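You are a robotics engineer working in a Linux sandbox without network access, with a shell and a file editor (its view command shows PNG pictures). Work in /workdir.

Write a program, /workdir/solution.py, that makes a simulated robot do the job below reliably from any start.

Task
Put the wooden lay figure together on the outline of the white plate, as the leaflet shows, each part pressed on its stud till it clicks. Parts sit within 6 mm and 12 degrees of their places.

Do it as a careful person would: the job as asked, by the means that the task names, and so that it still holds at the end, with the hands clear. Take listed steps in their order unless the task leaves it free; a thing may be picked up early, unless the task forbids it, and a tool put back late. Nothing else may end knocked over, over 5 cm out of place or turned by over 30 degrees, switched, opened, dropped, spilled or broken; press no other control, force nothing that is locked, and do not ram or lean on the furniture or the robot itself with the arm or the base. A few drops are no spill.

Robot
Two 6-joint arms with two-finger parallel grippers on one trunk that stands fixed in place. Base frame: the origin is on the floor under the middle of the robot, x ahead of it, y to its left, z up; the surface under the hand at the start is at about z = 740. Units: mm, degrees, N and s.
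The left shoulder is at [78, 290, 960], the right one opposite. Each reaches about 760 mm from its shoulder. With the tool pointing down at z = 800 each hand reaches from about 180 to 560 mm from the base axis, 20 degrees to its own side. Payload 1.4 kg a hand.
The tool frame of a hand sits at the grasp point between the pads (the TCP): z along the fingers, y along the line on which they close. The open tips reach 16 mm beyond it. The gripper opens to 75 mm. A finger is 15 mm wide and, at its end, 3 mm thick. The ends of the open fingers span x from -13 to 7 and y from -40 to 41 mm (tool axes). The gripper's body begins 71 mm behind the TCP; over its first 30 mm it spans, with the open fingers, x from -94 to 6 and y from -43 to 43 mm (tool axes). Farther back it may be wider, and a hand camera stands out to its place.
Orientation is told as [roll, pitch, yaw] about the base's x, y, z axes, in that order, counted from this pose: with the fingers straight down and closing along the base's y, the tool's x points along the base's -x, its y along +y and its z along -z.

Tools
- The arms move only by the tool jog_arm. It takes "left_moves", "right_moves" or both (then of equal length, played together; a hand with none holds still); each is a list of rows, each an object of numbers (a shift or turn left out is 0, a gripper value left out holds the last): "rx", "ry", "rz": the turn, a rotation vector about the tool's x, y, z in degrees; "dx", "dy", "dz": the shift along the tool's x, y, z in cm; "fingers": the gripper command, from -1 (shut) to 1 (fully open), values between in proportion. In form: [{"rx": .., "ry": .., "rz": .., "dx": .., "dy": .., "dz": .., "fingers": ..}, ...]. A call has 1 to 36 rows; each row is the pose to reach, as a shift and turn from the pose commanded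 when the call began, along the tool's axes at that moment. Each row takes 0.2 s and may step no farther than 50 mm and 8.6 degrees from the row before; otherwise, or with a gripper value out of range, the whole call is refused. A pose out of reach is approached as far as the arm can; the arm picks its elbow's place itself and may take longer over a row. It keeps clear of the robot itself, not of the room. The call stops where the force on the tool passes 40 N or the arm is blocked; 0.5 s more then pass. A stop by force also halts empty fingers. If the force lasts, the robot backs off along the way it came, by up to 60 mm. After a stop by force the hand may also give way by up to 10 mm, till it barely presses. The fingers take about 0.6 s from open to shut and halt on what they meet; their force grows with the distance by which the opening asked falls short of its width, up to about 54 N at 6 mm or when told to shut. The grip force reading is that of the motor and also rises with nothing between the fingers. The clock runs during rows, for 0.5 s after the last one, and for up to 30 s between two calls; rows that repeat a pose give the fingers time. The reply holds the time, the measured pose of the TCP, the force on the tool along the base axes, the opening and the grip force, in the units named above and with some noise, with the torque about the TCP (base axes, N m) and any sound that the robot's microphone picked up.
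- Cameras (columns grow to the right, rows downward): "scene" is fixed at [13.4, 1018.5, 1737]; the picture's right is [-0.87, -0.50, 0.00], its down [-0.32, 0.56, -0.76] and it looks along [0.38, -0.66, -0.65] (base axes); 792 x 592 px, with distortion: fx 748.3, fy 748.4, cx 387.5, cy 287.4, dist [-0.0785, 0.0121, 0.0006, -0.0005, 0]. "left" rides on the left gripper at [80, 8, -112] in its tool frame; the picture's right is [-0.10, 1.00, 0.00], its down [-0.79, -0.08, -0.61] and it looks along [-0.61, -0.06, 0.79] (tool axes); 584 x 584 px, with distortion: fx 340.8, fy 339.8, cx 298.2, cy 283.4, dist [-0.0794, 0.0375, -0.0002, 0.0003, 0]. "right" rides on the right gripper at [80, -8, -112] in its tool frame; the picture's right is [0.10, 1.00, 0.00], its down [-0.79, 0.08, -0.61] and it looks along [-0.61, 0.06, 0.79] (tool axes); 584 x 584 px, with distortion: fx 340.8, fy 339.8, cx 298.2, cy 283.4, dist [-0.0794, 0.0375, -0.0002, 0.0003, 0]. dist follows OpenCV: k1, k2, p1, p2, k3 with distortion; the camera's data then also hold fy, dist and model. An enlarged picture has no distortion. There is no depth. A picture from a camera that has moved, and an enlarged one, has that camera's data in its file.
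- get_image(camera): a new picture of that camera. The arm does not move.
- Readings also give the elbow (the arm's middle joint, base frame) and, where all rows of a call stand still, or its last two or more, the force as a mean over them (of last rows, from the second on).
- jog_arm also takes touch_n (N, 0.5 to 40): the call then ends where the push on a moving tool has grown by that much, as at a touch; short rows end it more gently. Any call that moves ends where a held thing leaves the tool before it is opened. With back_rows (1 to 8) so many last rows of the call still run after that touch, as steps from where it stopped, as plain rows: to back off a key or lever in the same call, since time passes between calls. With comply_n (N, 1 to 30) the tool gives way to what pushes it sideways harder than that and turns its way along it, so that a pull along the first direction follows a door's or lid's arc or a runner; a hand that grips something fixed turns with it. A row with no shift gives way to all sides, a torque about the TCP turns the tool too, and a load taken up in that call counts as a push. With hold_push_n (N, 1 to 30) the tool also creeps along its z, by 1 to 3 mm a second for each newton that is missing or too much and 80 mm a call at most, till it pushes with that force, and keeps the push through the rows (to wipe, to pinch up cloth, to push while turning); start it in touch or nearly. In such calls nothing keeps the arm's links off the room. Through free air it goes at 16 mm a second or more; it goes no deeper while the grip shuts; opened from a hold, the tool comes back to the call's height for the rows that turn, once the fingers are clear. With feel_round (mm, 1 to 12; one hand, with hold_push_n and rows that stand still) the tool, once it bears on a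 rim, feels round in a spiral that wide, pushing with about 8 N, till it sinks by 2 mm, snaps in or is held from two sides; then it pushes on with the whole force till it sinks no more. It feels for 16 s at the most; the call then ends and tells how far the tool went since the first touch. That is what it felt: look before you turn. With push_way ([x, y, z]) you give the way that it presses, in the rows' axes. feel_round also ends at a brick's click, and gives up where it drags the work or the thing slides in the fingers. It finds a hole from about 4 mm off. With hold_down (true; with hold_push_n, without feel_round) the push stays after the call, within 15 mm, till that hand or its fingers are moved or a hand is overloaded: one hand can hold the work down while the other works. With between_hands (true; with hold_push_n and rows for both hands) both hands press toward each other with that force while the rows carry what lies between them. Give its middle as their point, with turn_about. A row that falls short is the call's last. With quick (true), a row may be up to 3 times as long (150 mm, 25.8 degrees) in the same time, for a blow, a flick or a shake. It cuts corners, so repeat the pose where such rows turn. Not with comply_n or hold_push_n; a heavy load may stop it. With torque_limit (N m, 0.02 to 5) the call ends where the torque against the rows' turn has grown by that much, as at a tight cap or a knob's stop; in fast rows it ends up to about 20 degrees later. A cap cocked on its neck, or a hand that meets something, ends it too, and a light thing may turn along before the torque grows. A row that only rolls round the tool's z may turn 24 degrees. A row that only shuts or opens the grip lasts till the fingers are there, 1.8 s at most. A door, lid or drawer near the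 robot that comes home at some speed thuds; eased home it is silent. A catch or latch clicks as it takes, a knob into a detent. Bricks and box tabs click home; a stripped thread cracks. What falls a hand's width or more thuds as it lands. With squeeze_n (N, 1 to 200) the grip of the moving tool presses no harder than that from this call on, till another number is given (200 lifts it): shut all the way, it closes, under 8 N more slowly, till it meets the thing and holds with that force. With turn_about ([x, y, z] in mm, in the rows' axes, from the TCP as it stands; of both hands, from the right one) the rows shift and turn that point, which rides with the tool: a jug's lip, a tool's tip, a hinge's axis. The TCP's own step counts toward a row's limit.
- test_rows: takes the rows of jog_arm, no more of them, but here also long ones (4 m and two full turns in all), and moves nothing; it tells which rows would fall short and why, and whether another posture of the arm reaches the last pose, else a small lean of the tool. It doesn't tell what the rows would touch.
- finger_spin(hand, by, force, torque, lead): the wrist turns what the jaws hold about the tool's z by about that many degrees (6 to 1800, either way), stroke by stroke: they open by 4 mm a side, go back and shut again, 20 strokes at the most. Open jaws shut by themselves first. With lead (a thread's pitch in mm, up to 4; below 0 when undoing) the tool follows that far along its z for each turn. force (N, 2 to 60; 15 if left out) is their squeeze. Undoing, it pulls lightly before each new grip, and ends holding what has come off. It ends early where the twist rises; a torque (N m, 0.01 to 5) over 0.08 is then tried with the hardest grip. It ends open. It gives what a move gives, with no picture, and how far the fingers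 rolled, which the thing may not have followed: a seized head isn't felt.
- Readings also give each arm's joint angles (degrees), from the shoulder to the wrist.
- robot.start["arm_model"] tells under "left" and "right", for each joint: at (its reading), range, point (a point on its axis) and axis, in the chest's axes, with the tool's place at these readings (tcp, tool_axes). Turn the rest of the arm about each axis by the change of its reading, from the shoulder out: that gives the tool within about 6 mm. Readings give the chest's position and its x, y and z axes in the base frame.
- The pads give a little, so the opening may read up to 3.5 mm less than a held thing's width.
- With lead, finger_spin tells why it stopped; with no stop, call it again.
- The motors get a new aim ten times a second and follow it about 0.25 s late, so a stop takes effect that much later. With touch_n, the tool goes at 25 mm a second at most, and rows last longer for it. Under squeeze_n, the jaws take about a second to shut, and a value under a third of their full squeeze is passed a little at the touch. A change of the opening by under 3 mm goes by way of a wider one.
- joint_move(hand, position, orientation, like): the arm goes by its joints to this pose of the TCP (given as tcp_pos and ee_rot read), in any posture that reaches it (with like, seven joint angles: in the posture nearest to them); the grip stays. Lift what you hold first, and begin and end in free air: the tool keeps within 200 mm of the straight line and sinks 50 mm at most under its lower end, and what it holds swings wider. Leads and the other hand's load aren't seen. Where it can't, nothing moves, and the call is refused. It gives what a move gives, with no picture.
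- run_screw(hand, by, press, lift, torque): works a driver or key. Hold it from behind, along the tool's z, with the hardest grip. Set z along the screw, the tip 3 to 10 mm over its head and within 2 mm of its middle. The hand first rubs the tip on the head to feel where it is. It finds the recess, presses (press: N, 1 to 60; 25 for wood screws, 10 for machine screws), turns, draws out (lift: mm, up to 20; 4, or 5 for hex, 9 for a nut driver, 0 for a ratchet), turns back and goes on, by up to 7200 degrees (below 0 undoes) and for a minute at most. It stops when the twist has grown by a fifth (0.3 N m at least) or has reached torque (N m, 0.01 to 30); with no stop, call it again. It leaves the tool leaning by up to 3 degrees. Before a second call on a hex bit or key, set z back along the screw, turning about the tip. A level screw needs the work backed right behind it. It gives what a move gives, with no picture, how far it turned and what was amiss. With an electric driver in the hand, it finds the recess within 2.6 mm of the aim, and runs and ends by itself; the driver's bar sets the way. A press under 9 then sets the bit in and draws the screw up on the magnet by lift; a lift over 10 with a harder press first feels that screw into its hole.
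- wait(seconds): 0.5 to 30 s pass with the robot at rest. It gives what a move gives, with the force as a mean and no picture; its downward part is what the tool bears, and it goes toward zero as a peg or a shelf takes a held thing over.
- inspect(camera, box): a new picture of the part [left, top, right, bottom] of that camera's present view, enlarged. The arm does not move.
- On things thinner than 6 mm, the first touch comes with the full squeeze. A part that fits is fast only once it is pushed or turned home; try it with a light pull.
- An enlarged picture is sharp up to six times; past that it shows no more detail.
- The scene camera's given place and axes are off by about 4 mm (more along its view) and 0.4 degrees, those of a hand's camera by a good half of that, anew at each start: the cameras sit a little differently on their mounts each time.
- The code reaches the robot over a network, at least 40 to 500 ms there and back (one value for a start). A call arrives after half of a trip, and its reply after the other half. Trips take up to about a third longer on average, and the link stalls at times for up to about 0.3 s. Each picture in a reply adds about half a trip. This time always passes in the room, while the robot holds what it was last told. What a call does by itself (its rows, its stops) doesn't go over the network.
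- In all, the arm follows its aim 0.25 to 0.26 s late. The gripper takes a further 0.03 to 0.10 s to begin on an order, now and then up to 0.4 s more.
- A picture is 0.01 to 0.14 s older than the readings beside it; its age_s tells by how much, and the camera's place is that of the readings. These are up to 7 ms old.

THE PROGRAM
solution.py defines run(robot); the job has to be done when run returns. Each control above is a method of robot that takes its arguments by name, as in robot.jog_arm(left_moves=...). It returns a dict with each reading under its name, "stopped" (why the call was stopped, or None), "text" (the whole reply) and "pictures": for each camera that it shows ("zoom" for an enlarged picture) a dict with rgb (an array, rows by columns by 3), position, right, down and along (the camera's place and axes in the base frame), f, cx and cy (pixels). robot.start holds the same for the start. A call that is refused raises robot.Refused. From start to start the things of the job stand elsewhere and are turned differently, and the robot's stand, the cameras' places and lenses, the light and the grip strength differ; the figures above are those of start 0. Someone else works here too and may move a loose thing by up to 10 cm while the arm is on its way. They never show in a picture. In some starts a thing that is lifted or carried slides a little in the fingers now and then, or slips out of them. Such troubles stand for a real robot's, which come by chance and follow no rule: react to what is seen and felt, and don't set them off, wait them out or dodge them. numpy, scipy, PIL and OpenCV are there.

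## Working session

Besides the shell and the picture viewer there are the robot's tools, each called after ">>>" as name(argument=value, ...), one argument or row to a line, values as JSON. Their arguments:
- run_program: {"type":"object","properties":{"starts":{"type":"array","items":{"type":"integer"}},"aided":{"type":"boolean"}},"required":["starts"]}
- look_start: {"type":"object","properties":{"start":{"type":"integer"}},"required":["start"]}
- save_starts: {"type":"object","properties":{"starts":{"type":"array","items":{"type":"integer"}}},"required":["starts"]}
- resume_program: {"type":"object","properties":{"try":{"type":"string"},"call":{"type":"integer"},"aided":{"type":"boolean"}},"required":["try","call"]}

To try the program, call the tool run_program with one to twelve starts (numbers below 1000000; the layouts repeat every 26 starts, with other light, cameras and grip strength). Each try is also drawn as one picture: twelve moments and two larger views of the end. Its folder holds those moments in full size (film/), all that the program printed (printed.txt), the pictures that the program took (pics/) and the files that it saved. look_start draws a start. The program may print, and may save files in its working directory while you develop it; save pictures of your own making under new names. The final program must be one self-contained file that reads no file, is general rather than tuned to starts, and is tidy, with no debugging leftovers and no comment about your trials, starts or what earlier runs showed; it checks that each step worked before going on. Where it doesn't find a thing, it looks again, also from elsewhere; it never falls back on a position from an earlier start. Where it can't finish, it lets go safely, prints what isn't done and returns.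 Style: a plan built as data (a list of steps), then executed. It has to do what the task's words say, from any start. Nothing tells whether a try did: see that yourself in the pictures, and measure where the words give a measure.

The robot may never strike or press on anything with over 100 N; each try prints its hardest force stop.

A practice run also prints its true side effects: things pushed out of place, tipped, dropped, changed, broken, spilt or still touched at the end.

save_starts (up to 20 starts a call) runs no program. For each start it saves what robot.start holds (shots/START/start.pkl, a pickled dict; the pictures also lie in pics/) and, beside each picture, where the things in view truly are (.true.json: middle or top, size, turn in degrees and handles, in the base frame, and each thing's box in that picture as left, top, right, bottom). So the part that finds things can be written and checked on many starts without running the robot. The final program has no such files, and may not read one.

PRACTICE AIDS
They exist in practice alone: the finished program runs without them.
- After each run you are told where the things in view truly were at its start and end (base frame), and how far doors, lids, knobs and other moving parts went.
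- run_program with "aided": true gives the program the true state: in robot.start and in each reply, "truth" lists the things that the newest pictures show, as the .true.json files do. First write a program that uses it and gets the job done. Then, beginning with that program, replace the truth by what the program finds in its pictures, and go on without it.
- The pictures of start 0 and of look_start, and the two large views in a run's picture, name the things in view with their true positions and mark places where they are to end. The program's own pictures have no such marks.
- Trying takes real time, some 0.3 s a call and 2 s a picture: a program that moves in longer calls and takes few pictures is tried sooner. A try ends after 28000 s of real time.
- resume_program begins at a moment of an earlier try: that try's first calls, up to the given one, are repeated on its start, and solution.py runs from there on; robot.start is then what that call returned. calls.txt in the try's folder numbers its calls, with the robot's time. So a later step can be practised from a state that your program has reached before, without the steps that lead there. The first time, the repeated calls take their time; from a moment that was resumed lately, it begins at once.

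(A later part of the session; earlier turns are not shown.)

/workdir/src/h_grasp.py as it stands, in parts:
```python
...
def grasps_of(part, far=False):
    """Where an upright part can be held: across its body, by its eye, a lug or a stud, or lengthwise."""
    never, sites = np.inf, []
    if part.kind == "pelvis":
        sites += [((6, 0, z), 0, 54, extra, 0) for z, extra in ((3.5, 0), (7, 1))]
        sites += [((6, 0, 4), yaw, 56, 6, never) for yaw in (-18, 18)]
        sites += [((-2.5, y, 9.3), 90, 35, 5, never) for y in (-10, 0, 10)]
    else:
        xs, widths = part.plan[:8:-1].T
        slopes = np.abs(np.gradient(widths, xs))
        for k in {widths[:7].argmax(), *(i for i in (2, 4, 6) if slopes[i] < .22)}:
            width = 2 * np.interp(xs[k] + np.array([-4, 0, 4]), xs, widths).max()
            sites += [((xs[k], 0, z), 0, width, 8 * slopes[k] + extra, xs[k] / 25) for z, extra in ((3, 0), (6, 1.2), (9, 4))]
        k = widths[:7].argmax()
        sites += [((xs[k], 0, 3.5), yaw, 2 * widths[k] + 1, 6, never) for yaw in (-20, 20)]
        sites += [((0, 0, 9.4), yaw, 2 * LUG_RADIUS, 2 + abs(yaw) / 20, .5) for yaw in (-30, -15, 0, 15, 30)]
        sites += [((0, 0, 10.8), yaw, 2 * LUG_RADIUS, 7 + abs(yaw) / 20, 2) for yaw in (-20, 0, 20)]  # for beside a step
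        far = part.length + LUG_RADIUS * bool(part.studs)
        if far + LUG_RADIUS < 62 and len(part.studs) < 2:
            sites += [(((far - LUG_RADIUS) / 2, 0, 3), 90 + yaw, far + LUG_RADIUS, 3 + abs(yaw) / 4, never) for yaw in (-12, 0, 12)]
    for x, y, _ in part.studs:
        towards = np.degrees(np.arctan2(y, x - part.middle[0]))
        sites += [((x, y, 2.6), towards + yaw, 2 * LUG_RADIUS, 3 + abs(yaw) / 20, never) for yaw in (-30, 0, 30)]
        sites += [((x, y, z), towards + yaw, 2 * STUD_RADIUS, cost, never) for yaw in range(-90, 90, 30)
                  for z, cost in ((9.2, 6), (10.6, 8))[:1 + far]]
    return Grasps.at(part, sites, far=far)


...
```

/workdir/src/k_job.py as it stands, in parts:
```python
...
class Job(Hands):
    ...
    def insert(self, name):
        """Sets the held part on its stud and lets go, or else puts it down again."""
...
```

```bash
cd /workdir; cat src/j_hands.py; cat tmp/t12.py
```

```text
# ------------------------------------------------------------------------------------------ handling the parts

HOVER = 36.  # over a grasp, from where the part is looked at once more


class Hands(World):
    """Takes parts up, passes them from hand to hand and puts them down."""

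    def __init__(self, robot):
        super().__init__(robot)
        self.misses = []  # names and tool poses, in the part's frame, of grasps that came to nothing
        self.pushes = []  # names, points and ways of the slides so far

    def seat_of(self, name):
        """The part's place in the plate's frame: its eye on the stud as that stands, its far end on the outline."""
        part = PARTS[name]
        if part.parent not in self.placed:
            return part.seat
        eye = apply(self.placed[part.parent] @ inv(PARTS[part.parent].seat), part.seat[:3, 3])
        way = apply(part.seat, part.length * X) - eye
        return level_pose(*eye[:2], 0, np.degrees(np.arctan2(way[1], way[0])))

    def seat_costs(self, name, grasps, later=None):
        """For each arm, the cost of seating the part with each grasp; later is the plate's pose by then."""
        plate, relief = self.plate, None
        if later is not None:
            before = list(PARTS.values())[:list(PARTS).index(name)]
            plate, relief = later, relief_of(self.bench, later, [(part, later @ part.seat) for part in before])
        relief = relief or self.relief(name)
        return [grasps.rate_seat(arm, plate @ self.seat_of(name), relief)[0] for arm in self.arms]

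    def grasp_costs(self, name, grasps, T):
        """For each arm, the cost of each grasp on the part as it lies, and the opening to come with."""
        relief = self.relief(name)
        costs, openings = np.swapaxes([grasps.rate(arm, T, relief) for arm in self.arms], 0, 1)
        shy = sum(12 * (np.abs(grasps.T - G)[:, :3].max(1) < [.4, .4, .4, 6]).all(1) for n, G in self.misses if n == name)
        approachable = [arm.slack(shifted(T @ grasps.T, HOVER * upwards(T))) > 0 for arm in self.arms]
        return np.where(approachable, costs + grasps.cost + shy, np.inf), openings

    def put_down_plan(self, name, first, later=None, strays=()):
        """The best spot to put a part on with one of the first grasps, with a view to seating it from there."""
        part, relief = PARTS[name], self.relief(name)
        grasps = grasps_of(part)
        second = shortlist(self.arms, grasps, [grasps.cost + c for c in self.seat_costs(name, grasps, later)])
        poses, costs = free_spots(part, self.bench, self.plate, self.things(name), later)
        for stray in strays:
            costs = costs + 50 * (norm(apply(poses, part.middle) - stray, axis=1) < part.radius + 50)
        plan = best_spot((poses, costs), relief, first, second)
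        if plan[1] is None:
            cost, *rest = best_spot((poses, costs + np.abs(poses[:, 1, 3]) / 40), relief, first, None)
            plan = cost + 100, *rest
        return plan

    def pick_plan(self, name, later=None):
        """The arm, the grasp and the opening to take a part up with, and whether to seat it with that grasp."""
        part, T = PARTS[name], self.loose[name]
        upright, grasps = tilt(T) < OVERTURNED, grasps_for(part, T)
        costs, openings = self.grasp_costs(name, grasps, T)
        if not np.isfinite(costs).any():
            raise Setback(f"there is no way to grasp the {name}")
        onward = np.full(costs.shape, np.inf)
        if not upright:
            untried = costs.copy()
            for _ in range(8):
                a, k = np.unravel_index(untried.argmin(), costs.shape)
                if untried[a, k] + 4 < (costs + onward).min():
                    onward[a, k] = min(meeting(part, self.arms[a], grasps.T[k], grasps.width[k], self.arms[1 - a])[0], 50)
                untried[a, (np.abs(grasps.T - grasps.T[k])[:, :3].max(1) < [.3, .3, .3, 14]).all(1)] = np.inf
        elif later is None:
            onward[:] = self.seat_costs(name, grasps)
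        a, k = np.unravel_index((costs + onward).argmin(), costs.shape)
        direct = costs[a, k] + onward[a, k]
        if upright and direct > REGRASP_COST + 4:
            cost, _, chosen = self.put_down_plan(name, shortlist(self.arms, grasps, costs), later)
            if cost + REGRASP_COST < direct:
                a = self.arms.index(chosen[0])
                k = np.argsort(costs[a])[chosen[1]]
                return self.arms[a], grasps[k], openings[a, k], False
            if not np.isfinite(direct):
                raise Setback(f"there is nowhere to put the {name}")
        return self.arms[a], grasps[k], openings[a, k], upright

    def slide_plan(self, name):
        """For a part that is awkward to grasp: the arm and its pose, the part's point and the way to push it along."""
        part, T = PARTS[name], self.loose[name]
        least, best = self.grasp_costs(name, grasps_for(part, T), T)[0].min(), None
        if least < AWKWARD:
            return None
        around, relief, top = self.relief(name), self.relief(), apply(T, part.corners)[:, 2].max()
        for (cost, at, way), arm in product(slides_for(part, T, self.arms, self.bench, self.plate, around), self.arms):
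            cost += sum(5 for n, other_at, other_way in self.pushes if n == name and norm(other_at - at) + 20 * norm(
                unit(other_way) - unit(way)) < 11)
            if cost < least:
                effort, tool = pusher(arm, apply(T, at), top, way, around, relief)
                if cost + effort / 2 < least:
                    least, best = cost + effort / 2, (arm, tool, at, way)
        return best

    def slide(self, name, arm, tool, at, way):
        """Rakes a part along the table with the shut fingers, and finds it again."""
        part, T = PARTS[name], self.loose[name]
        self.travel(arm, shifted(tool, 30 * Z), 0)
        seen = self.refit(arm.look_at(apply(T, part.corners), 40), name, T, 15)
        if seen is None:
            self.search(name, apply(T, part.middle))
            if gap(self.loose[name], T)[0] > 10:
                return
        else:
            tool = shifted(tool, apply(seen, at) - apply(T, at))
        self.pushes.append((name, at, way))
        for height in (16, 8, 0, 0):
            arm.line(shifted(tool, height * Z), pace=6)
        for share in (.3, .6, 1):
            arm.line(shifted(tool, share * way), pace=4)
        arm.nudge(40 * Z - 8 * unit(way), pace=10)
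        self.misses = [miss for miss in self.misses if miss[0] != name]
        self.search(name, apply(pushed(part, T, at, way)[-1], part.middle))

    def close_on(self, arm, name, T, grasp, opening):
        """Comes down on a part that has just been seen at the pose T and shuts the fingers on it."""
        target, up = T @ grasp.T, upwards(T)
        arm.line(shifted(target, 24 * up), shifted(target, 20 * up), pace=8)
        arm.settle(shifted(target, 20 * up), np.clip((opening - grasp.width) / 8, .7, 1.6), FINGER_TIP * Z, 3)
        for _ in range(2):
            miss = apply(target, FINGER_TIP * Z) - apply(arm.tool, FINGER_TIP * Z)
            if norm(miss) < 1.5 or not arm.nudge(miss * (1 if norm(miss) > 10 else .7), pace=6):
                break
        short = (arm.tool[:3, 3] - target[:3, 3]) @ up
        if short < 3.5:
            arm.grip(0)
            if max(grasp.width - 7, 1.5) < arm.width < grasp.width + 5:
                return
            arm.grip(opening)
        self.misses.append((name, grasp.T))
        arm.nudge(35 * up)
        raise Setback(f"the grasp on the {name} missed")

    def pick(self, name, later=None):
        """Takes a part up, the right way up, and tells whether the grasp was chosen for seating it."""
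        part = PARTS[name]
        for _ in range(6):
            if name not in self.loose:
                self.search(name, self.plate[:3, 3])
            if plan := self.slide_plan(name):
                self.slide(name, *plan)
                continue
            arm, grasp, opening, direct = self.pick_plan(name, later)
            T = self.loose[name]
            self.misses.append((name, grasp.T))  # stays if the arm doesn't get there
            self.travel(arm, shifted(T @ grasp.T, HOVER * upwards(T)), opening)
            self.misses.pop()
            seen = self.refit(arm.look_at(apply(T, part.corners), 30), name, T, 10)
            if seen is None:
                self.search(name, apply(T, part.middle))
                if gap(self.loose[name], T)[0] < 10:
                    self.misses.append((name, grasp.T))
                continue
            self.loose[name] = seen
            if gap(seen @ grasp.T, T @ grasp.T)[0] < 7 and gap(seen, T)[1] < 8:
                break
        else:
            raise Setback(f"the {name} doesn't show clearly")
        self.close_on(arm, name, seen, grasp, opening)
        tool = inv(self.loose.pop(name)) @ arm.tool
        aside = (apply(grasp.T, FINGER_TIP * Z) - apply(tool, FINGER_TIP * Z)) @ tool[:3, 1]  # the fingers centre the part
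        self.load = Load(part, shifted(tool, aside * tool[:3, 1]), arm.width, grasp.seat_cost)
        arm.nudge(32 * Z, pace=12)
        if not self.look_at_load(arm)[1]:
            self.misses.append((name, grasp.T))
            arm.nudge(-30 * Z, pace=12)
            self.let_go(arm, opening, seen)
            raise Setback(f"the {name} doesn't show in the hand")
        if tilt(seen) >= OVERTURNED:
            self.hand_over(arm)
        return direct

    def look_at_load(self, arm, also=(), margin=30):
        """Makes sure that the load is still there; gives a view of it and of further points, and whether it shows."""
        part = self.load.part
        if arm.width < max(self.load.width - 6, 1.5):
            self.load = None
            self.search(part.name, np.array([*arm.tool[:2, 3], BOARD_TOP]))
            raise Setback(f"the {part.name} slipped out of the fingers")
        view = arm.look_at(np.vstack([apply(self.load.at(arm), part.corners), *also]), margin)
        return view, self.refit_load(arm, view)

    def carry(self, arm, T, height):
        """Brings the load over the pose T and gives a view from there."""
        try:
            self.travel(arm, shifted(T @ self.load.tool, height * Z))
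        finally:
            view, _ = self.look_at_load(arm, [apply(T, self.load.part.corners)] * bool(height), 50)
        return view

    def hand_over(self, giver):
        """Passes the load to the other hand, which takes it from its upper side."""
        part, taker = self.load.part, self.arms[giver is self.arms[0]]
        cost, T, grasp = meeting(part, giver, self.load.tool, giver.width + 2, taker)
        if not np.isfinite(cost):
            raise Setback(f"the {part.name} can't be passed to the other hand")
        self.carry(giver, T, 0)
        T, empty = self.load.at(giver), taker
        opening, self.busy = grasp.width + 2 * GAPS[1], taker
        try:
            self.travel(taker, apart(taker, T @ grasp.T), opening)
            for back, reach in ((45, 70), (26, 30)):
                taker.line(T @ grasp.T @ pose(p=-back * Z), pace=20)
                view = taker.look_at(apply(T, part.corners), 40)
                fit = view.search([(part, HERE)], T, (3, 3, 3, 8, 8, 8), reach, .6,
                                  others=[(gripper_shape(round(giver.width)), T @ self.load.tool)])
                T = fit.T if fit.share > .4 else T
            if fit.share <= .4:
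                raise Setback(f"the {part.name} doesn't show to the other hand")
            for back in (24, 0):
                taker.line(T @ grasp.T @ pose(p=-back * Z), pace=6)
                taker.nudge(.7 * (apply(T @ grasp.T, (FINGER_TIP - back) * Z) - apply(taker.tool, FINGER_TIP * Z)))
            taker.grip(0)
            if not max(grasp.width - 7, 1.5) < taker.width < grasp.width + 5:
                raise Setback(f"the other hand missed the {part.name}")
            self.load, empty = Load(part, inv(T) @ taker.tool, taker.width, grasp.seat_cost), giver
        finally:
            empty.grip(empty.width + 2 * GAPS[1])
            empty.line(empty.tool @ pose(p=-45 * Z), apart(empty, empty.tool), pace=15)
            self.park(empty)
            self.busy = taker if empty is giver else giver
        self.look_at_load(taker)

    def let_go(self, arm, opening, T):
        """Opens, backs off and notes that the part lies about at T."""
        self.loose[self.load.part.name], self.load = T, None
        arm.grip(opening)
        arm.nudge(38 * Z, pace=12)

    def put_down(self, later=None):
        """Lays the load flat on a free spot from which it can be taken up for seating."""
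        arm, part, strays = self.busy, self.load.part, []
        for _ in range(3):
            held = Grasps.held(self.load, (0, 1.5, 3, 5, 7))
            _, spot, chosen = self.put_down_plan(part.name, [(arm, held, held.cost)], later, strays)
            if spot is None:
                return self.unload()
            outline = apply(spot, part.corners)[:, :2]
            found = [s for s in self.spots_in(self.carry(arm, spot, 32)) if norm(outline - s[:2], axis=1).min() < 20]
            if not found:
                break
            strays += found
        target = shifted(spot @ self.load.tool, held.cost[chosen[1]] * Z)
        arm.line(shifted(target, 10 * Z), shifted(target, -1.5 * Z), pace=8)
        T = self.load.at(arm)
        self.let_go(arm, chosen[2], level_pose(*T[:2, 3], spot[2, 3], heading(T)))
        seen = self.refit(arm.look_at(apply(spot, part.corners), 30), part.name, self.loose[part.name], 8)
        if seen is None:
            self.search(part.name, apply(spot, part.middle))
        else:
            self.loose[part.name] = seen

    def unload(self):
        """Lays the load down in whatever attitude it has with the fingers pointing down."""
        arm, part = self.busy, self.load.part
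        spots, costs = free_spots(part, self.bench, self.plate, self.things())
        points = np.vstack([gripper_points(FULL_OPENING), apply(inv(self.load.tool), part.corners)])
        tools = spots @ pose(DOWN, [*part.middle[:2], points[:, 2].max() + 2])
        costs = 3 * costs + reach_cost(arm.slack(tools) - 10) + norm(tools[:, :2, 3] - WORK_POINT[:2], axis=1) / 100
        tool = tools[(costs + np.minimum(reach_cost(arm.slack(tools @ pose(turn(180 * Z)))), 6)).argmin()]  # either way round
        self.travel(arm, shifted(tool, 30 * Z))
        arm.line(tool, pace=8)
        self.let_go(arm, self.load.width + 2 * GAPS[2], self.load.at(arm))
        self.search(part.name, tool[:3, 3])
import sys,warnings; sys.path.insert(0,'/workdir/dev'); warnings.simplefilter('ignore')
from surv import *
for run,k,n in (('030_start23',2,'wooden pelvis'),('030_start9',17,'dark hand'),('030_start9',9,'pale foot'),('030_start14',3,'wooden waist'),('030_start20',9,'dark shin'),('030_start2',17,'dark hand')):
    job=job_at(run,k); T=job.loose[n]; p=PARTS[n]; t=time.process_time()
    g=grasps_for(p,T); c=job.grasp_costs(n,g,T)[0]; print(run,n,apply(T,p.middle),len(g.T),np.sort(c.ravel())[:6],'%.1fs'%(time.process_time()-t))
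    sp=job.slide_plan(n); print('  slide',sp and (sp[2]-p.middle,sp[3]),'%.1fs'%(time.process_time()-t))
    if np.isfinite(c).any():
        arm,gr,o,d=job.pick_plan(n); G=T@gr.T; print('  pick',arm.hand,gr.width,o,d,apply(G,16*Z),(100*G[:3,2]).round(),'slack %.1f'%arm.slack(G),'%.1fs'%(time.process_time()-t))
```

```bash
cd /workdir; cat src/i_world.py; cat dev/mock.py
```

```text
# ------------------------------------------------------------------------------- keeping track of the things

CARRY_HEIGHT = PLATE_TOP + 40  # of the lowest point of the gripper and its load
FARTHEST = 770.  # from a shoulder, that a part can be fetched from
FLAT, ASLANT, IN_HAND = (1, 1, 8, 5, 5, 2), (10, 10, 10, 5, 5, 3), (5, 5, 5, 3, 3, 3)  # how freely a fit may move a part


class Setback(Exception):
    """A move didn't come off; a fresh look may mend it."""


@dataclass
class Load:
    part: Part
    tool: np.ndarray  # in the part's frame
    width: float  # between the fingers
    seat_cost: float

    def at(self, arm):
        return arm.tool @ inv(self.tool)


class World:
    """The arms, and what is known of the plate and the parts."""

    def __init__(self, robot):
        self.robot, self.belief, self.sounds = robot, Belief(), []
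        self.arms = [Arm(robot, hand, self.belief, self.sounds) for hand in SIDE]
        self.bench = self.busy = None
        self.loose = {}  # poses of the loose parts
        self.placed = {}  # poses of the parts of the figure, in the plate's frame
        self.load = None  # in the busy hand

    @property
    def plate(self):
        return self.belief.plate

    def things(self, but=None):
        poses = {name: self.plate @ T for name, T in self.placed.items()} | self.loose
        return [(PARTS[name], T) for name, T in poses.items() if name != but]

    def relief(self, but=None):
        return relief_of(self.bench, self.plate, [(PLATE, self.plate)] + self.things(but))

    def arm_near(self, point):
        return self.arms[int(point[1] < 0)]

    def travel(self, arm, goal, opening=None):
        """Goes up, across and down to the goal, with the other arm out of the way."""
        if self.busy not in (None, arm):
            self.park(self.busy)
        self.busy = arm
        if arm.slack(goal) < -1:
            raise Setback(f"a place is out of the {arm.hand} arm's reach")
        points = gripper_points(FULL_OPENING)
        if self.load:
            points = np.vstack([points, apply(inv(self.load.tool), self.load.part.corners[::10])])
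        clear = max([CARRY_HEIGHT] + [apply(T, part.corners)[:, 2].max() + 15 for part, T in self.things()])

        def lowest(T):
            return apply(T, points)[:, 2].min()

        def at_height(T, height):
            moved = shifted(T, Z * (max(height, clear) - lowest(T)))
            return moved if lowest(T) < clear or arm.slack(moved) > 3 else T

        start, end = (at_height(T, lowest(T)) for T in (arm.tool, goal))
        across = arm.swing(start, end)
        shares = np.linspace(0, 1, len(across) + 1)[1:]
        heights = lowest(start) + shares * (lowest(end) - lowest(start))
        relief, routes = relief_of(self.bench, self.plate, []) if self.bench else None, []
        for back in range(0, 200, 30):  # bowed towards the robot as far as it takes to pass the leaflet
            path = np.array([at_height(shifted(T, -back * np.sin(np.pi * s) * X), h) for T, s, h in zip(across, shares, heights)])
            near = relief.room(apply(path[:-1], points)) < len(ROOMS) - 1 if relief else False
            routes.append((np.sum(near + 2 * (arm.slack(path[:-1]) < -2)), back, path))
            if not np.any(near):
                break
        path = min(routes)[2]
        rise = [start, start] if gap(start, arm.tool)[0] > 3 else []
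        fall = [end, goal] if gap(end, goal)[0] > 3 else []
        if arm.line(*rise, *path, *fall, pace=46, opening=opening, after=len(rise)):
            return
        if self.load or "left the tool" not in arm.reply["text"]:
            raise Setback(f"the {arm.hand} arm was stopped on its way")
        self.travel(arm, goal, opening)

    def park(self, arm):
        self.busy = arm
        self.travel(arm, pose(DOWN, [250, 450 * SIDE[arm.hand], 960]))
        self.busy = None

    def sight_plate(self, arm, view, reach, doubt=0., bare_first=False):
        """Learns from where plate and figure, or else the bare plate, show in the view, up to reach mm from where they should."""
        plate, bare = self.plate, [(PLATE, HERE)]
        ways = [(bare + [(PARTS[name], T) for name, T in self.placed.items()], [(PARTS[name], T) for name, T in self.loose.items()])]
        if self.placed:
            ways.insert(0 if bare_first else 1, (bare, self.things()))
        sigma, pixels = (4, 4, 4, 12, 12, 12), reach * view.f / max(view.T[2, 3] - PLATE_TOP, 80)
        for group, others in ways:
            options = dict(pivot=apply(inv(plate), arm.tool[:3, 3]), others=others)
            fits = [view.fit(group, plate, sigma, (12, 8, 6, 4, 3, 2), **options)] if reach <= 8 else []
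            if not fits or fits[0].share < .68:
                fits.append(view.search(group, plate, sigma, np.clip(pixels, 24, 130), **options))
            fit = max(fits, key=lambda f: f.share)
            if fit.share > .55 and fit.seen > 120:
                self.belief.place_plate(plate, doubt)
                arm.sight_plate(fit)
                view.T = arm.tool @ arm.camera
                return True
        return False

    def facing(self):
        """The yaw at which a hand's picture shows the plate's long side level."""
        return (heading(self.plate) + 180) % 180 - 90

    def view_from_above(self, point, distance, arm=None, row=125):
        arm = arm or self.arm_near(point)
        self.travel(arm, arm.viewpoint(point, distance, self.facing(), row), None if self.load else FULL_OPENING)
        return arm

    def find_plate(self):
        def scene():
            height, width = self.robot.start["pictures"]["scene"]["rgb"].shape[:2]
            return View(self.robot.inspect(camera="scene", box=[0, 0, width, height])["pictures"]["zoom"])

        views = [scene()]
        for arm in self.arms:
            self.park(arm)
        fit = fit_plate(views + [scene()], (.01, .01, 3, 8, 8, .01))
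        self.belief.place_plate(fit.T)
        for arm in self.arms:
            if fit.share < .4:
                self.travel(arm, arm.viewpoint(np.array([560, 60 * SIDE[arm.hand], PLATE_TOP]), 430, 0, 170))
                fit = fit_plate([arm.look()], (5, 5, 5, 20, 20, 20))
                self.belief.place_plate(fit.T, 25)
        if fit.share < .4:
            raise Setback("the plate is not to be seen")

    def calibrate(self, arm):
        """Looks at the plate from a few places to learn how the arm's readings are off."""
        side, found, sightings = SIDE[arm.hand] * Y, False, 0
        for offset, distance, yaw in ((60, 300, 0), (130, 220, -30), (0, 230, -10), (90, 380, 10)):
            target = self.plate[:3, 3] + offset * side - 30 * X
            self.travel(arm, arm.viewpoint(target, distance, self.facing() + yaw * SIDE[arm.hand], 190), FULL_OPENING)
            found = found or arm.find_fingers()
            sightings += self.sight_plate(arm, arm.look(np.array([.1, 0, .9, .8]) * arm.lens[2]), 10 if sightings else 55)
            if found and sightings >= 2:
                return
        if sightings < 2:
            raise Setback(f"the {arm.hand} hand doesn't see the plate")

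    def lookouts(self):
        """Arms and points to look at that cover the table round the plate."""
        middle = self.bench.frame[:3, 3] if self.bench else self.plate[:3, 3]
        return [(arm, middle + [ahead, aside * SIDE[arm.hand], -9]) for arm in self.arms
                for ahead, aside in ((-190, 60), (-190, 340), (30, 340))]

    def overview(self, arm, point, distance=430):
        self.view_from_above(point, distance, arm)
        self.sight_plate(arm, arm.look_at(apply(self.plate, np.c_[PLATE_CORNERS, np.zeros(4)]), 0), 6)
        return arm.look()

    def survey(self):
        """Finds the board and all the loose parts."""
        views = [self.overview(arm, point) for arm, point in self.lookouts()]
        self.bench = self.bench or Bench(views, self.plate)
        self.loose = {}
        names = [name for name in PARTS if name not in self.placed]
        records, done = [], []
        for spot in sorted((spot for view in views for spot in self.spots_in(view)), key=lambda s: (self.remote(s), s[1])):
            if len(self.loose) == len(names):
                break
            if any(norm(spot - other) < 14 for other in done) or any(
                    norm(apply(T, part.corners)[:, :2] - spot[:2], axis=1).min() < 13 for part, T in self.things()):
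                continue
            done.append(spot)
            records.append(self.study(spot, names))
            scores = np.array([[record[n].score if n in record else 0 for n in names] for record in records])
            self.loose = {names[j]: records[i][names[j]].T for i, j in zip(*linear_sum_assignment(scores, maximize=True))
                          if scores[i, j] > 0}

    def remote(self, point):
        """Whether a point lies well behind the board, among the things that have no part in the job."""
        return self.bench.outside(point, self.plate)[0] > 65 and apply(inv(self.bench.frame), point)[1] > self.bench.high[1] + 65

    def spots_in(self, view, split=False):
        spots = unexplained(view, self.bench, self.plate, self.things(), split)
        return [spot for spot in spots if norm(np.abs(spot[:2]) - [60, 300]) < FARTHEST]

    def study(self, spot, names):
        """Looks closely at a spot and gives the fits of those of the named parts that may be what lies there."""
        arm = self.busy
        if arm:
            f, centre, size = arm.lens
            camera = arm.tool @ arm.camera
            local, ray = apply(inv(camera), spot), spot - camera[:3, 3]
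            column, row = (local[:2] / local[2] * f + centre) / size
            room = 50 * f / local[2] / size
        if not arm or not (room < column < 1 - room and room < row < .43 - room / 2 and unit(ray)[2] < -.72 and norm(ray) < 500):
            arm = self.view_from_above(spot + [0, 70, 0], 370)
        view = arm.look_at(spot + ring((0, 0), 62, 0, 8), 0)
        found = []
        for least, crowded in ((WARM, False), (2 * WARM, False), (WARM, True)):  # wood casts a faint warm glow on the plate
            found.append(Patch(view, spot, self.bench, self.plate, self.things(), least, crowded).recognise(names))
            if any(fit.share > .6 and fit.score > .7 for fit in found[-1].values()):
                break
        fits, stricter = max(found, key=lambda fits: max((fit.score for fit in fits.values()), default=0)), .08 * self.remote(spot)
        return {name: fit for name, fit in fits.items() if fit.score > .6 + stricter and fit.share > .45 + stricter}

    def search(self, name, near):
        """Looks for a part that isn't where it was: near a point first, then everywhere."""
        self.loose.pop(name, None)
        lookouts = [(None, near, 330), (None, near - 60 * X, 450)] + [(*lookout, 430) for lookout in self.lookouts()]
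        for split in (False, True):
            tried = []
            for arm, point, distance in lookouts:
                view = self.overview(arm or self.arm_near(point), point, distance)
                spots = [s for s in self.spots_in(view, split) if not self.remote(s) or norm(s - near) < 110]
                for spot in sorted(spots, key=lambda s: norm(s - near)):
                    if sum(norm(spot - other) < 18 for other in tried) < 2:
                        tried.append(spot)
                        self.identify(spot)
                        if name in self.loose:
                            return
            if split:
                self.survey()
                if name in self.loose:
                    return
        raise Setback(f"the {name} is not to be found")

    def identify(self, spot):
        """Takes note of the loose part at a spot, be it one that is missing or one that was moved there."""
        fits = self.study(spot, [name for name in PARTS if name not in self.placed])
        name = max(fits, key=lambda n: fits[n].score + .08 * (n not in self.loose), default=None)
        if name and (name not in self.loose or fits[name].score > .72):
            self.loose[name] = fits[name].T

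    def refit(self, view, name, T, reach):
        """The pose of a part that should lie within reach mm of T, or None."""
        part = PARTS[name]
        flat = tilt(T) < 4 and self.bench.flat_under(apply(T, part.corners), self.plate, 1)
        if flat:
            T = level_pose(*T[:2, 3], self.bench.level(T[:3, 3], self.plate), heading(T))
        pixels = reach * view.f / norm(T[:3, 3] - view.T[:3, 3])
        fit = view.search([(part, HERE)], T, FLAT if flat else ASLANT, min(pixels, 90), .62, others=self.things(name))
        return fit.T if fit.share > .48 and fit.seen > 40 else None

    def refit_load(self, arm, view):
        """Measures how the part sits in the hand, and keeps it from being taken for something behind it."""
        part, grasp = self.load.part, self.load.tool
        tool, pivot = view.T @ inv(arm.camera), apply(grasp, 10 * Z)
        T, group = tool @ inv(grasp), [(part, HERE)]

        def fitted(start, coarse=()):
            return view.fit(group, start, IN_HAND, (*coarse, 4, 3, 2, 2), pivot=pivot)

        def better(fit, other):
            return other if other.share > fit.share + .04 else fit

        fit = better(fitted(T), fitted(T, (12, 8, 6, 4)))
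        turns = [0 * X] + [angle * axis for angle in (12, -12, 25, -25, 42, -42) for axis in (tool[:3, 1], T[:3, 0], T[:3, 2])]
        for k, way in enumerate(turns):
            if fit.share > (.58 if k else .66):
                break
            start = turned_about(apply(T, pivot), turn(way)) @ T
            fit = better(fit, fitted(view.search(group, start, np.multiply(IN_HAND, 2), 40, .66, pivot=pivot).T))
        if fit.share > .5:
            self.load.tool = inv(fit.T) @ tool
        view.blind.append((part, inv(self.load.tool @ arm.camera)))
        return fit.share > .5
import sys,json,io,contextlib; sys.path.insert(0,'/workdir/dev')
from aid import *
import traceback
ST=pickle.load(open('/workdir/runs/025_start8/ck/01_0064.pkl','rb'))[0]
START=pickle.load(open('/workdir/shots/8/start.pkl','rb'))
class Mock:
    class Refused(Exception): pass
    def __init__(s): s.start=START; s.T={h:read_tool(START,h) for h in SIDE}; s.w={h:75. for h in SIDE}; s.n=0; s.say=''; s.job=None; s.hits=[]; s.expect=0
    def jog_arm(s,**k):
        s.n+=1
        for h in SIDE:
            rows=k.get(h+'_moves')
            if not rows: continue
            assert 1<=len(rows)<=36
            T0=last=s.T[h]; arm=s.job.arms[h=='right']
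            for r in rows:
                T=T0@pose(turn([r['rx'],r['ry'],r['rz']]),np.array([r['dx'],r['dy'],r['dz']])*10); d,a=gap(last,T); last=T
                if d>50 or a>8.6: raise s.Refused('row too long %.0f %.0f'%(d,a))
                if 'fingers' in r: s.w[h]=max((r['fingers']+1)*37.5,s.expect)
                if arm.slack(T)<-2: s.hits.append((s.n,'limit',h,round(float(arm.slack(T))),CTX()))
            s.T[h]=T
        r=dict(stopped=None,text='heard: '+s.say); s.say=''
        for h in SIDE: r|={h+'_tcp_pos':s.T[h][:3,3],h+'_ee_rot':Rotation.from_matrix(s.T[h][:3,:3]@DOWN).as_euler('xyz',True),h+'_width':s.w[h],h+'_wrist_force':[0,0,0]}
        return r
def CTX(): return '/'.join(f.name for f in traceback.extract_stack() if f.filename.endswith(('job.py','hands.py','world.py')))[-50:]
class V:
    def search(s,g,T,*a,**k): return Fit(T,.9,100,0)
def look(s,box=None): s.robot.n+=1; return V()
Arm.look=look
World.sight_plate=lambda *a,**k:True
World.refit=lambda s,v,n,T,r:T
World.refit_load=lambda *a:True
World.spots_in=lambda *a:[]
Job.refit_placed=lambda *a:True
def search(s,n,near):
    T=s.loose[n]; EV.append('search %s %s>%s'%(n,apply(T,PARTS[n].middle)[:2].round(),near[:2].round())); T=shifted(T,near-apply(T,PARTS[n].middle)); s.loose[n]=s.bench.rested(PARTS[n],T,s.plate)
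World.search=search
EV=[]; RNG=[None]
def wrap(cls,name,before):
    f=getattr(cls,name)
    def g(s,*a,**k): before(s,*a,**k); return f(s,*a,**k)
    setattr(cls,name,g)
def b_grip(s,o,**k): s.robot.expect=sys._getframe(2).f_locals['grasp'].width-2 if o==0 else 0
wrap(Arm,'grip',b_grip)
def b_press(s,n,f):
    s.robot.expect=0
    if not s.clicked(n) or n in s.popped:
        s.popped.discard(n); s.sounds.append('snap')
        if PARTS[n].kind in('chest','upper arm','waist') and 'wooden chest' in s.placed and RNG[0].random()<.3:
            o=[k for k in('wooden waist','wooden chest') if k!=n and k not in s.popped][:1]; s.popped|=set(o); s.sounds+=['pop']*len(o)
wrap(Job,'press',b_press)
def b_turn(s,j,a):
    EV.append('turn %s %.1f'%(j,a))
    if j not in s.popped and s.clicked(j): s.popped.add(j); s.sounds.append('pop')
wrap(Job,'turn_joint',b_turn)
wrap(Job,'hand_over',lambda s,g:EV.append('handover '+s.load.part.name))
wrap(Job,'unload',lambda s:EV.append('unload'))
wrap(Job,'put_down',lambda s,*a:EV.append('down'))
Setback.__init__=lambda e,*a:(Exception.__init__(e,*a),EV.append('SETBACK %s'%e))[0]; PLAN=BUILDING+CLOSING
def layout(start,rng,shuffle):
    th={}
    for f in glob.glob('/workdir/shots/%d/pics/*.true.json'%start): th|=truths({'truth':json.load(open(f))['things']})
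    P=pickle.load(open('/workdir/tmp/plates.pkl','rb'))[start]; plate=level_pose(*P[:2,3],PLATE_TOP,-90+rng.normal(0,.3))
    b=Bench.__new__(Bench); b.low=np.array([-442.,-238]); b.high=b.low+BOARD_SIZE; b.edge=-278; b.backdrop=TABLE_TOP; b.frame=plate
    for n in PARTS:
        if n not in th: th[n]=dict(name=n,centre=[*apply(plate,[rng.uniform(-430,450),rng.uniform(-290,-130),0])[:2],758],tilt=0,yaw=rng.uniform(0,360))
    slots=np.array([th[n]['centre'][:2] for n in PARTS if n in th])
    loose={}; names=[n for n in PARTS if n in th]; order=rng.permutation(len(names)) if shuffle else range(len(names))
    for n,k in sorted(zip(names,order),key=lambda x:-PARTS[x[0]].radius):
        p=PARTS[n]
        for i in range(200):
            roll=rng.choice([90,-90,180,150]) if p.radius<55 and p.kind not in('chest','pelvis') and rng.random()<(.04 if shuffle else 0) or not shuffle and th[n]['tilt']>45 else 0
            R=turn(Z*(rng.uniform(0,360) if shuffle else heading(truth_pose(th[n])[1])))@turn(roll*X); T=pose(R,np.r_[slots[k]+rng.normal(0,i/3,2),760]-R@p.middle); T=b.rested(p,T,plate); c=apply(T,p.corners[::4])
            if c[:,0].min()>225 and b.outside(c,plate)[1].min()>3 and all(norm(c[:,None,:2]-apply(U,PARTS[m].corners[::4])[:,:2],axis=2).min()>12 for m,U in loose.items()): break
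        loose[n]=T
    return plate,b,loose
def one(start,seed):
    rng=RNG[0]=np.random.default_rng(seed*100+start); EV.clear(); robot=Mock(); job=robot.job=Job(robot); job.belief.state[:]=0; job.popped=set(); t0=time.process_time()
    plate,job.bench,job.loose=layout(start,rng,seed>0); job.belief.place_plate(plate)
    if len(job.loose)<18: return print(start,'only',len(job.loose))
    for a in job.arms: job.park(a)
    for step,*args in PLAN[1:]:

        if step=='check_figure':
            j=rng.choice(list(PARTS)); job.move_limb(j,job.placed[j]@pose(turn(Z*min(14,np.degrees(7/max(PARTS[j].middle[0],20) if 'wooden' not in j else .04)))))
        try: r=job.attempt(step,*args)
        except Exception: r=traceback.format_exc()[-700:]
        if r: EV.append('GAVE UP %s %s %s'%(step,args,r)); break
    print(start,seed,'calls',robot.n,'cpu %.0f'%(time.process_time()-t0),'mem',__import__('resource').getrusage(0).ru_maxrss//1024,'downs',EV.count('down'),[e for e in EV if e!='down'],sorted(robot.hits,key=lambda h:h[3])[:3],flush=True)
if __name__=='__main__':
    for a in sys.argv[1:]: one(*map(int,a.split(':')))
```

```bash
cd /workdir; python - <<'E'
import sys; sys.path.insert(0,'dev')
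from ed import *
import inspect; print(inspect.getsource(sub))
E
sed -i 's/        far = part.length + LUG_RADIUS \* bool(part.studs)/        end = part.length + LUG_RADIUS * bool(part.studs)/; s/        if far + LUG_RADIUS < 62 and len(part.studs) < 2:/        if end + LUG_RADIUS < 62 and len(part.studs) < 2:/; s/(((far - LUG_RADIUS) \/ 2, 0, 3), 90 + yaw, far + LUG_RADIUS,/(((end - LUG_RADIUS) \/ 2, 0, 3), 90 + yaw, end + LUG_RADIUS,/' src/h_grasp.py; grep -n "end = part.length" -A3 src/h_grasp.py; time python tmp/t12.py
```

```text
def sub(path,old,new,count=1):
    path='/workdir/src/'+path if '/' not in path else path
    s=open(path).read(); assert s.count(old)>=1,(path,old[:70]); assert count!=1 or s.count(old)==1,(path,old[:70],s.count(old)); open(path,'w').write(s.replace(old,new))

167:        end = part.length + LUG_RADIUS * bool(part.studs)
168-        if end + LUG_RADIUS < 62 and len(part.studs) < 2:
169-            sites += [(((end - LUG_RADIUS) / 2, 0, 3), 90 + yaw, end + LUG_RADIUS, 3 + abs(yaw) / 4, never) for yaw in (-12, 0, 12)]
170-    for x, y, _ in part.studs:
030_start23 wooden pelvis [ 767.5 -345.9  751.4] 417 [25.6  inf  inf  inf  inf  inf] 0.5s
  slide None 0.9s
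  pick right 5.9 10.9 False [ 747.5 -356.9  757.2] [ 80.   6. -60.] slack 3.3 1.5s
030_start9 dark hand [319.3  72.  748.5] 533 [1.1 1.4 1.6 1.7 1.9 1.9] 0.2s
  slide None 0.2s
  pick left 16.0 25.0 True [335.8  67.2 753.1] [ 65. -25. -71.] slack 7.6 1.9s
030_start9 pale foot [735.  393.4 749.8] 471 [11.  12.6 12.6 12.7 13.5 14. ] 0.1s
  slide None 0.3s
  pick left 47.67210057349706 63.67210057349706 False [736.2 394.  749.4] [ 77.   1. -64.] slack 7.2 0.7s
030_start14 wooden waist [ 738.8 -351.6  755.6] 746 [inf inf inf inf inf inf] 0.3s
  slide (array([0., 0., 0.]), array([-70.,   0.,   0.])) 1.2s
030_start20 dark shin [ 757.2 -267.3  752.1] 972 [inf inf inf inf inf inf] 0.3s
  slide (array([-24.8,   0. ,   0. ]), array([-70.,   0.,   0.])) 1.2s
030_start2 dark hand [ 648.2 -291.8  749.4] 262 [4.9 4.9 5.5 5.5 6.1 6.1] 0.1s
  slide None 0.2s
  pick right 45.50945615708599 61.50945615708599 False [ 652.7 -289.6  748.4] [ 56.  26. -79.] slack 20.2 0.5s
real	0m7.827s
user	0m7.505s
sys	0m0.276s
```

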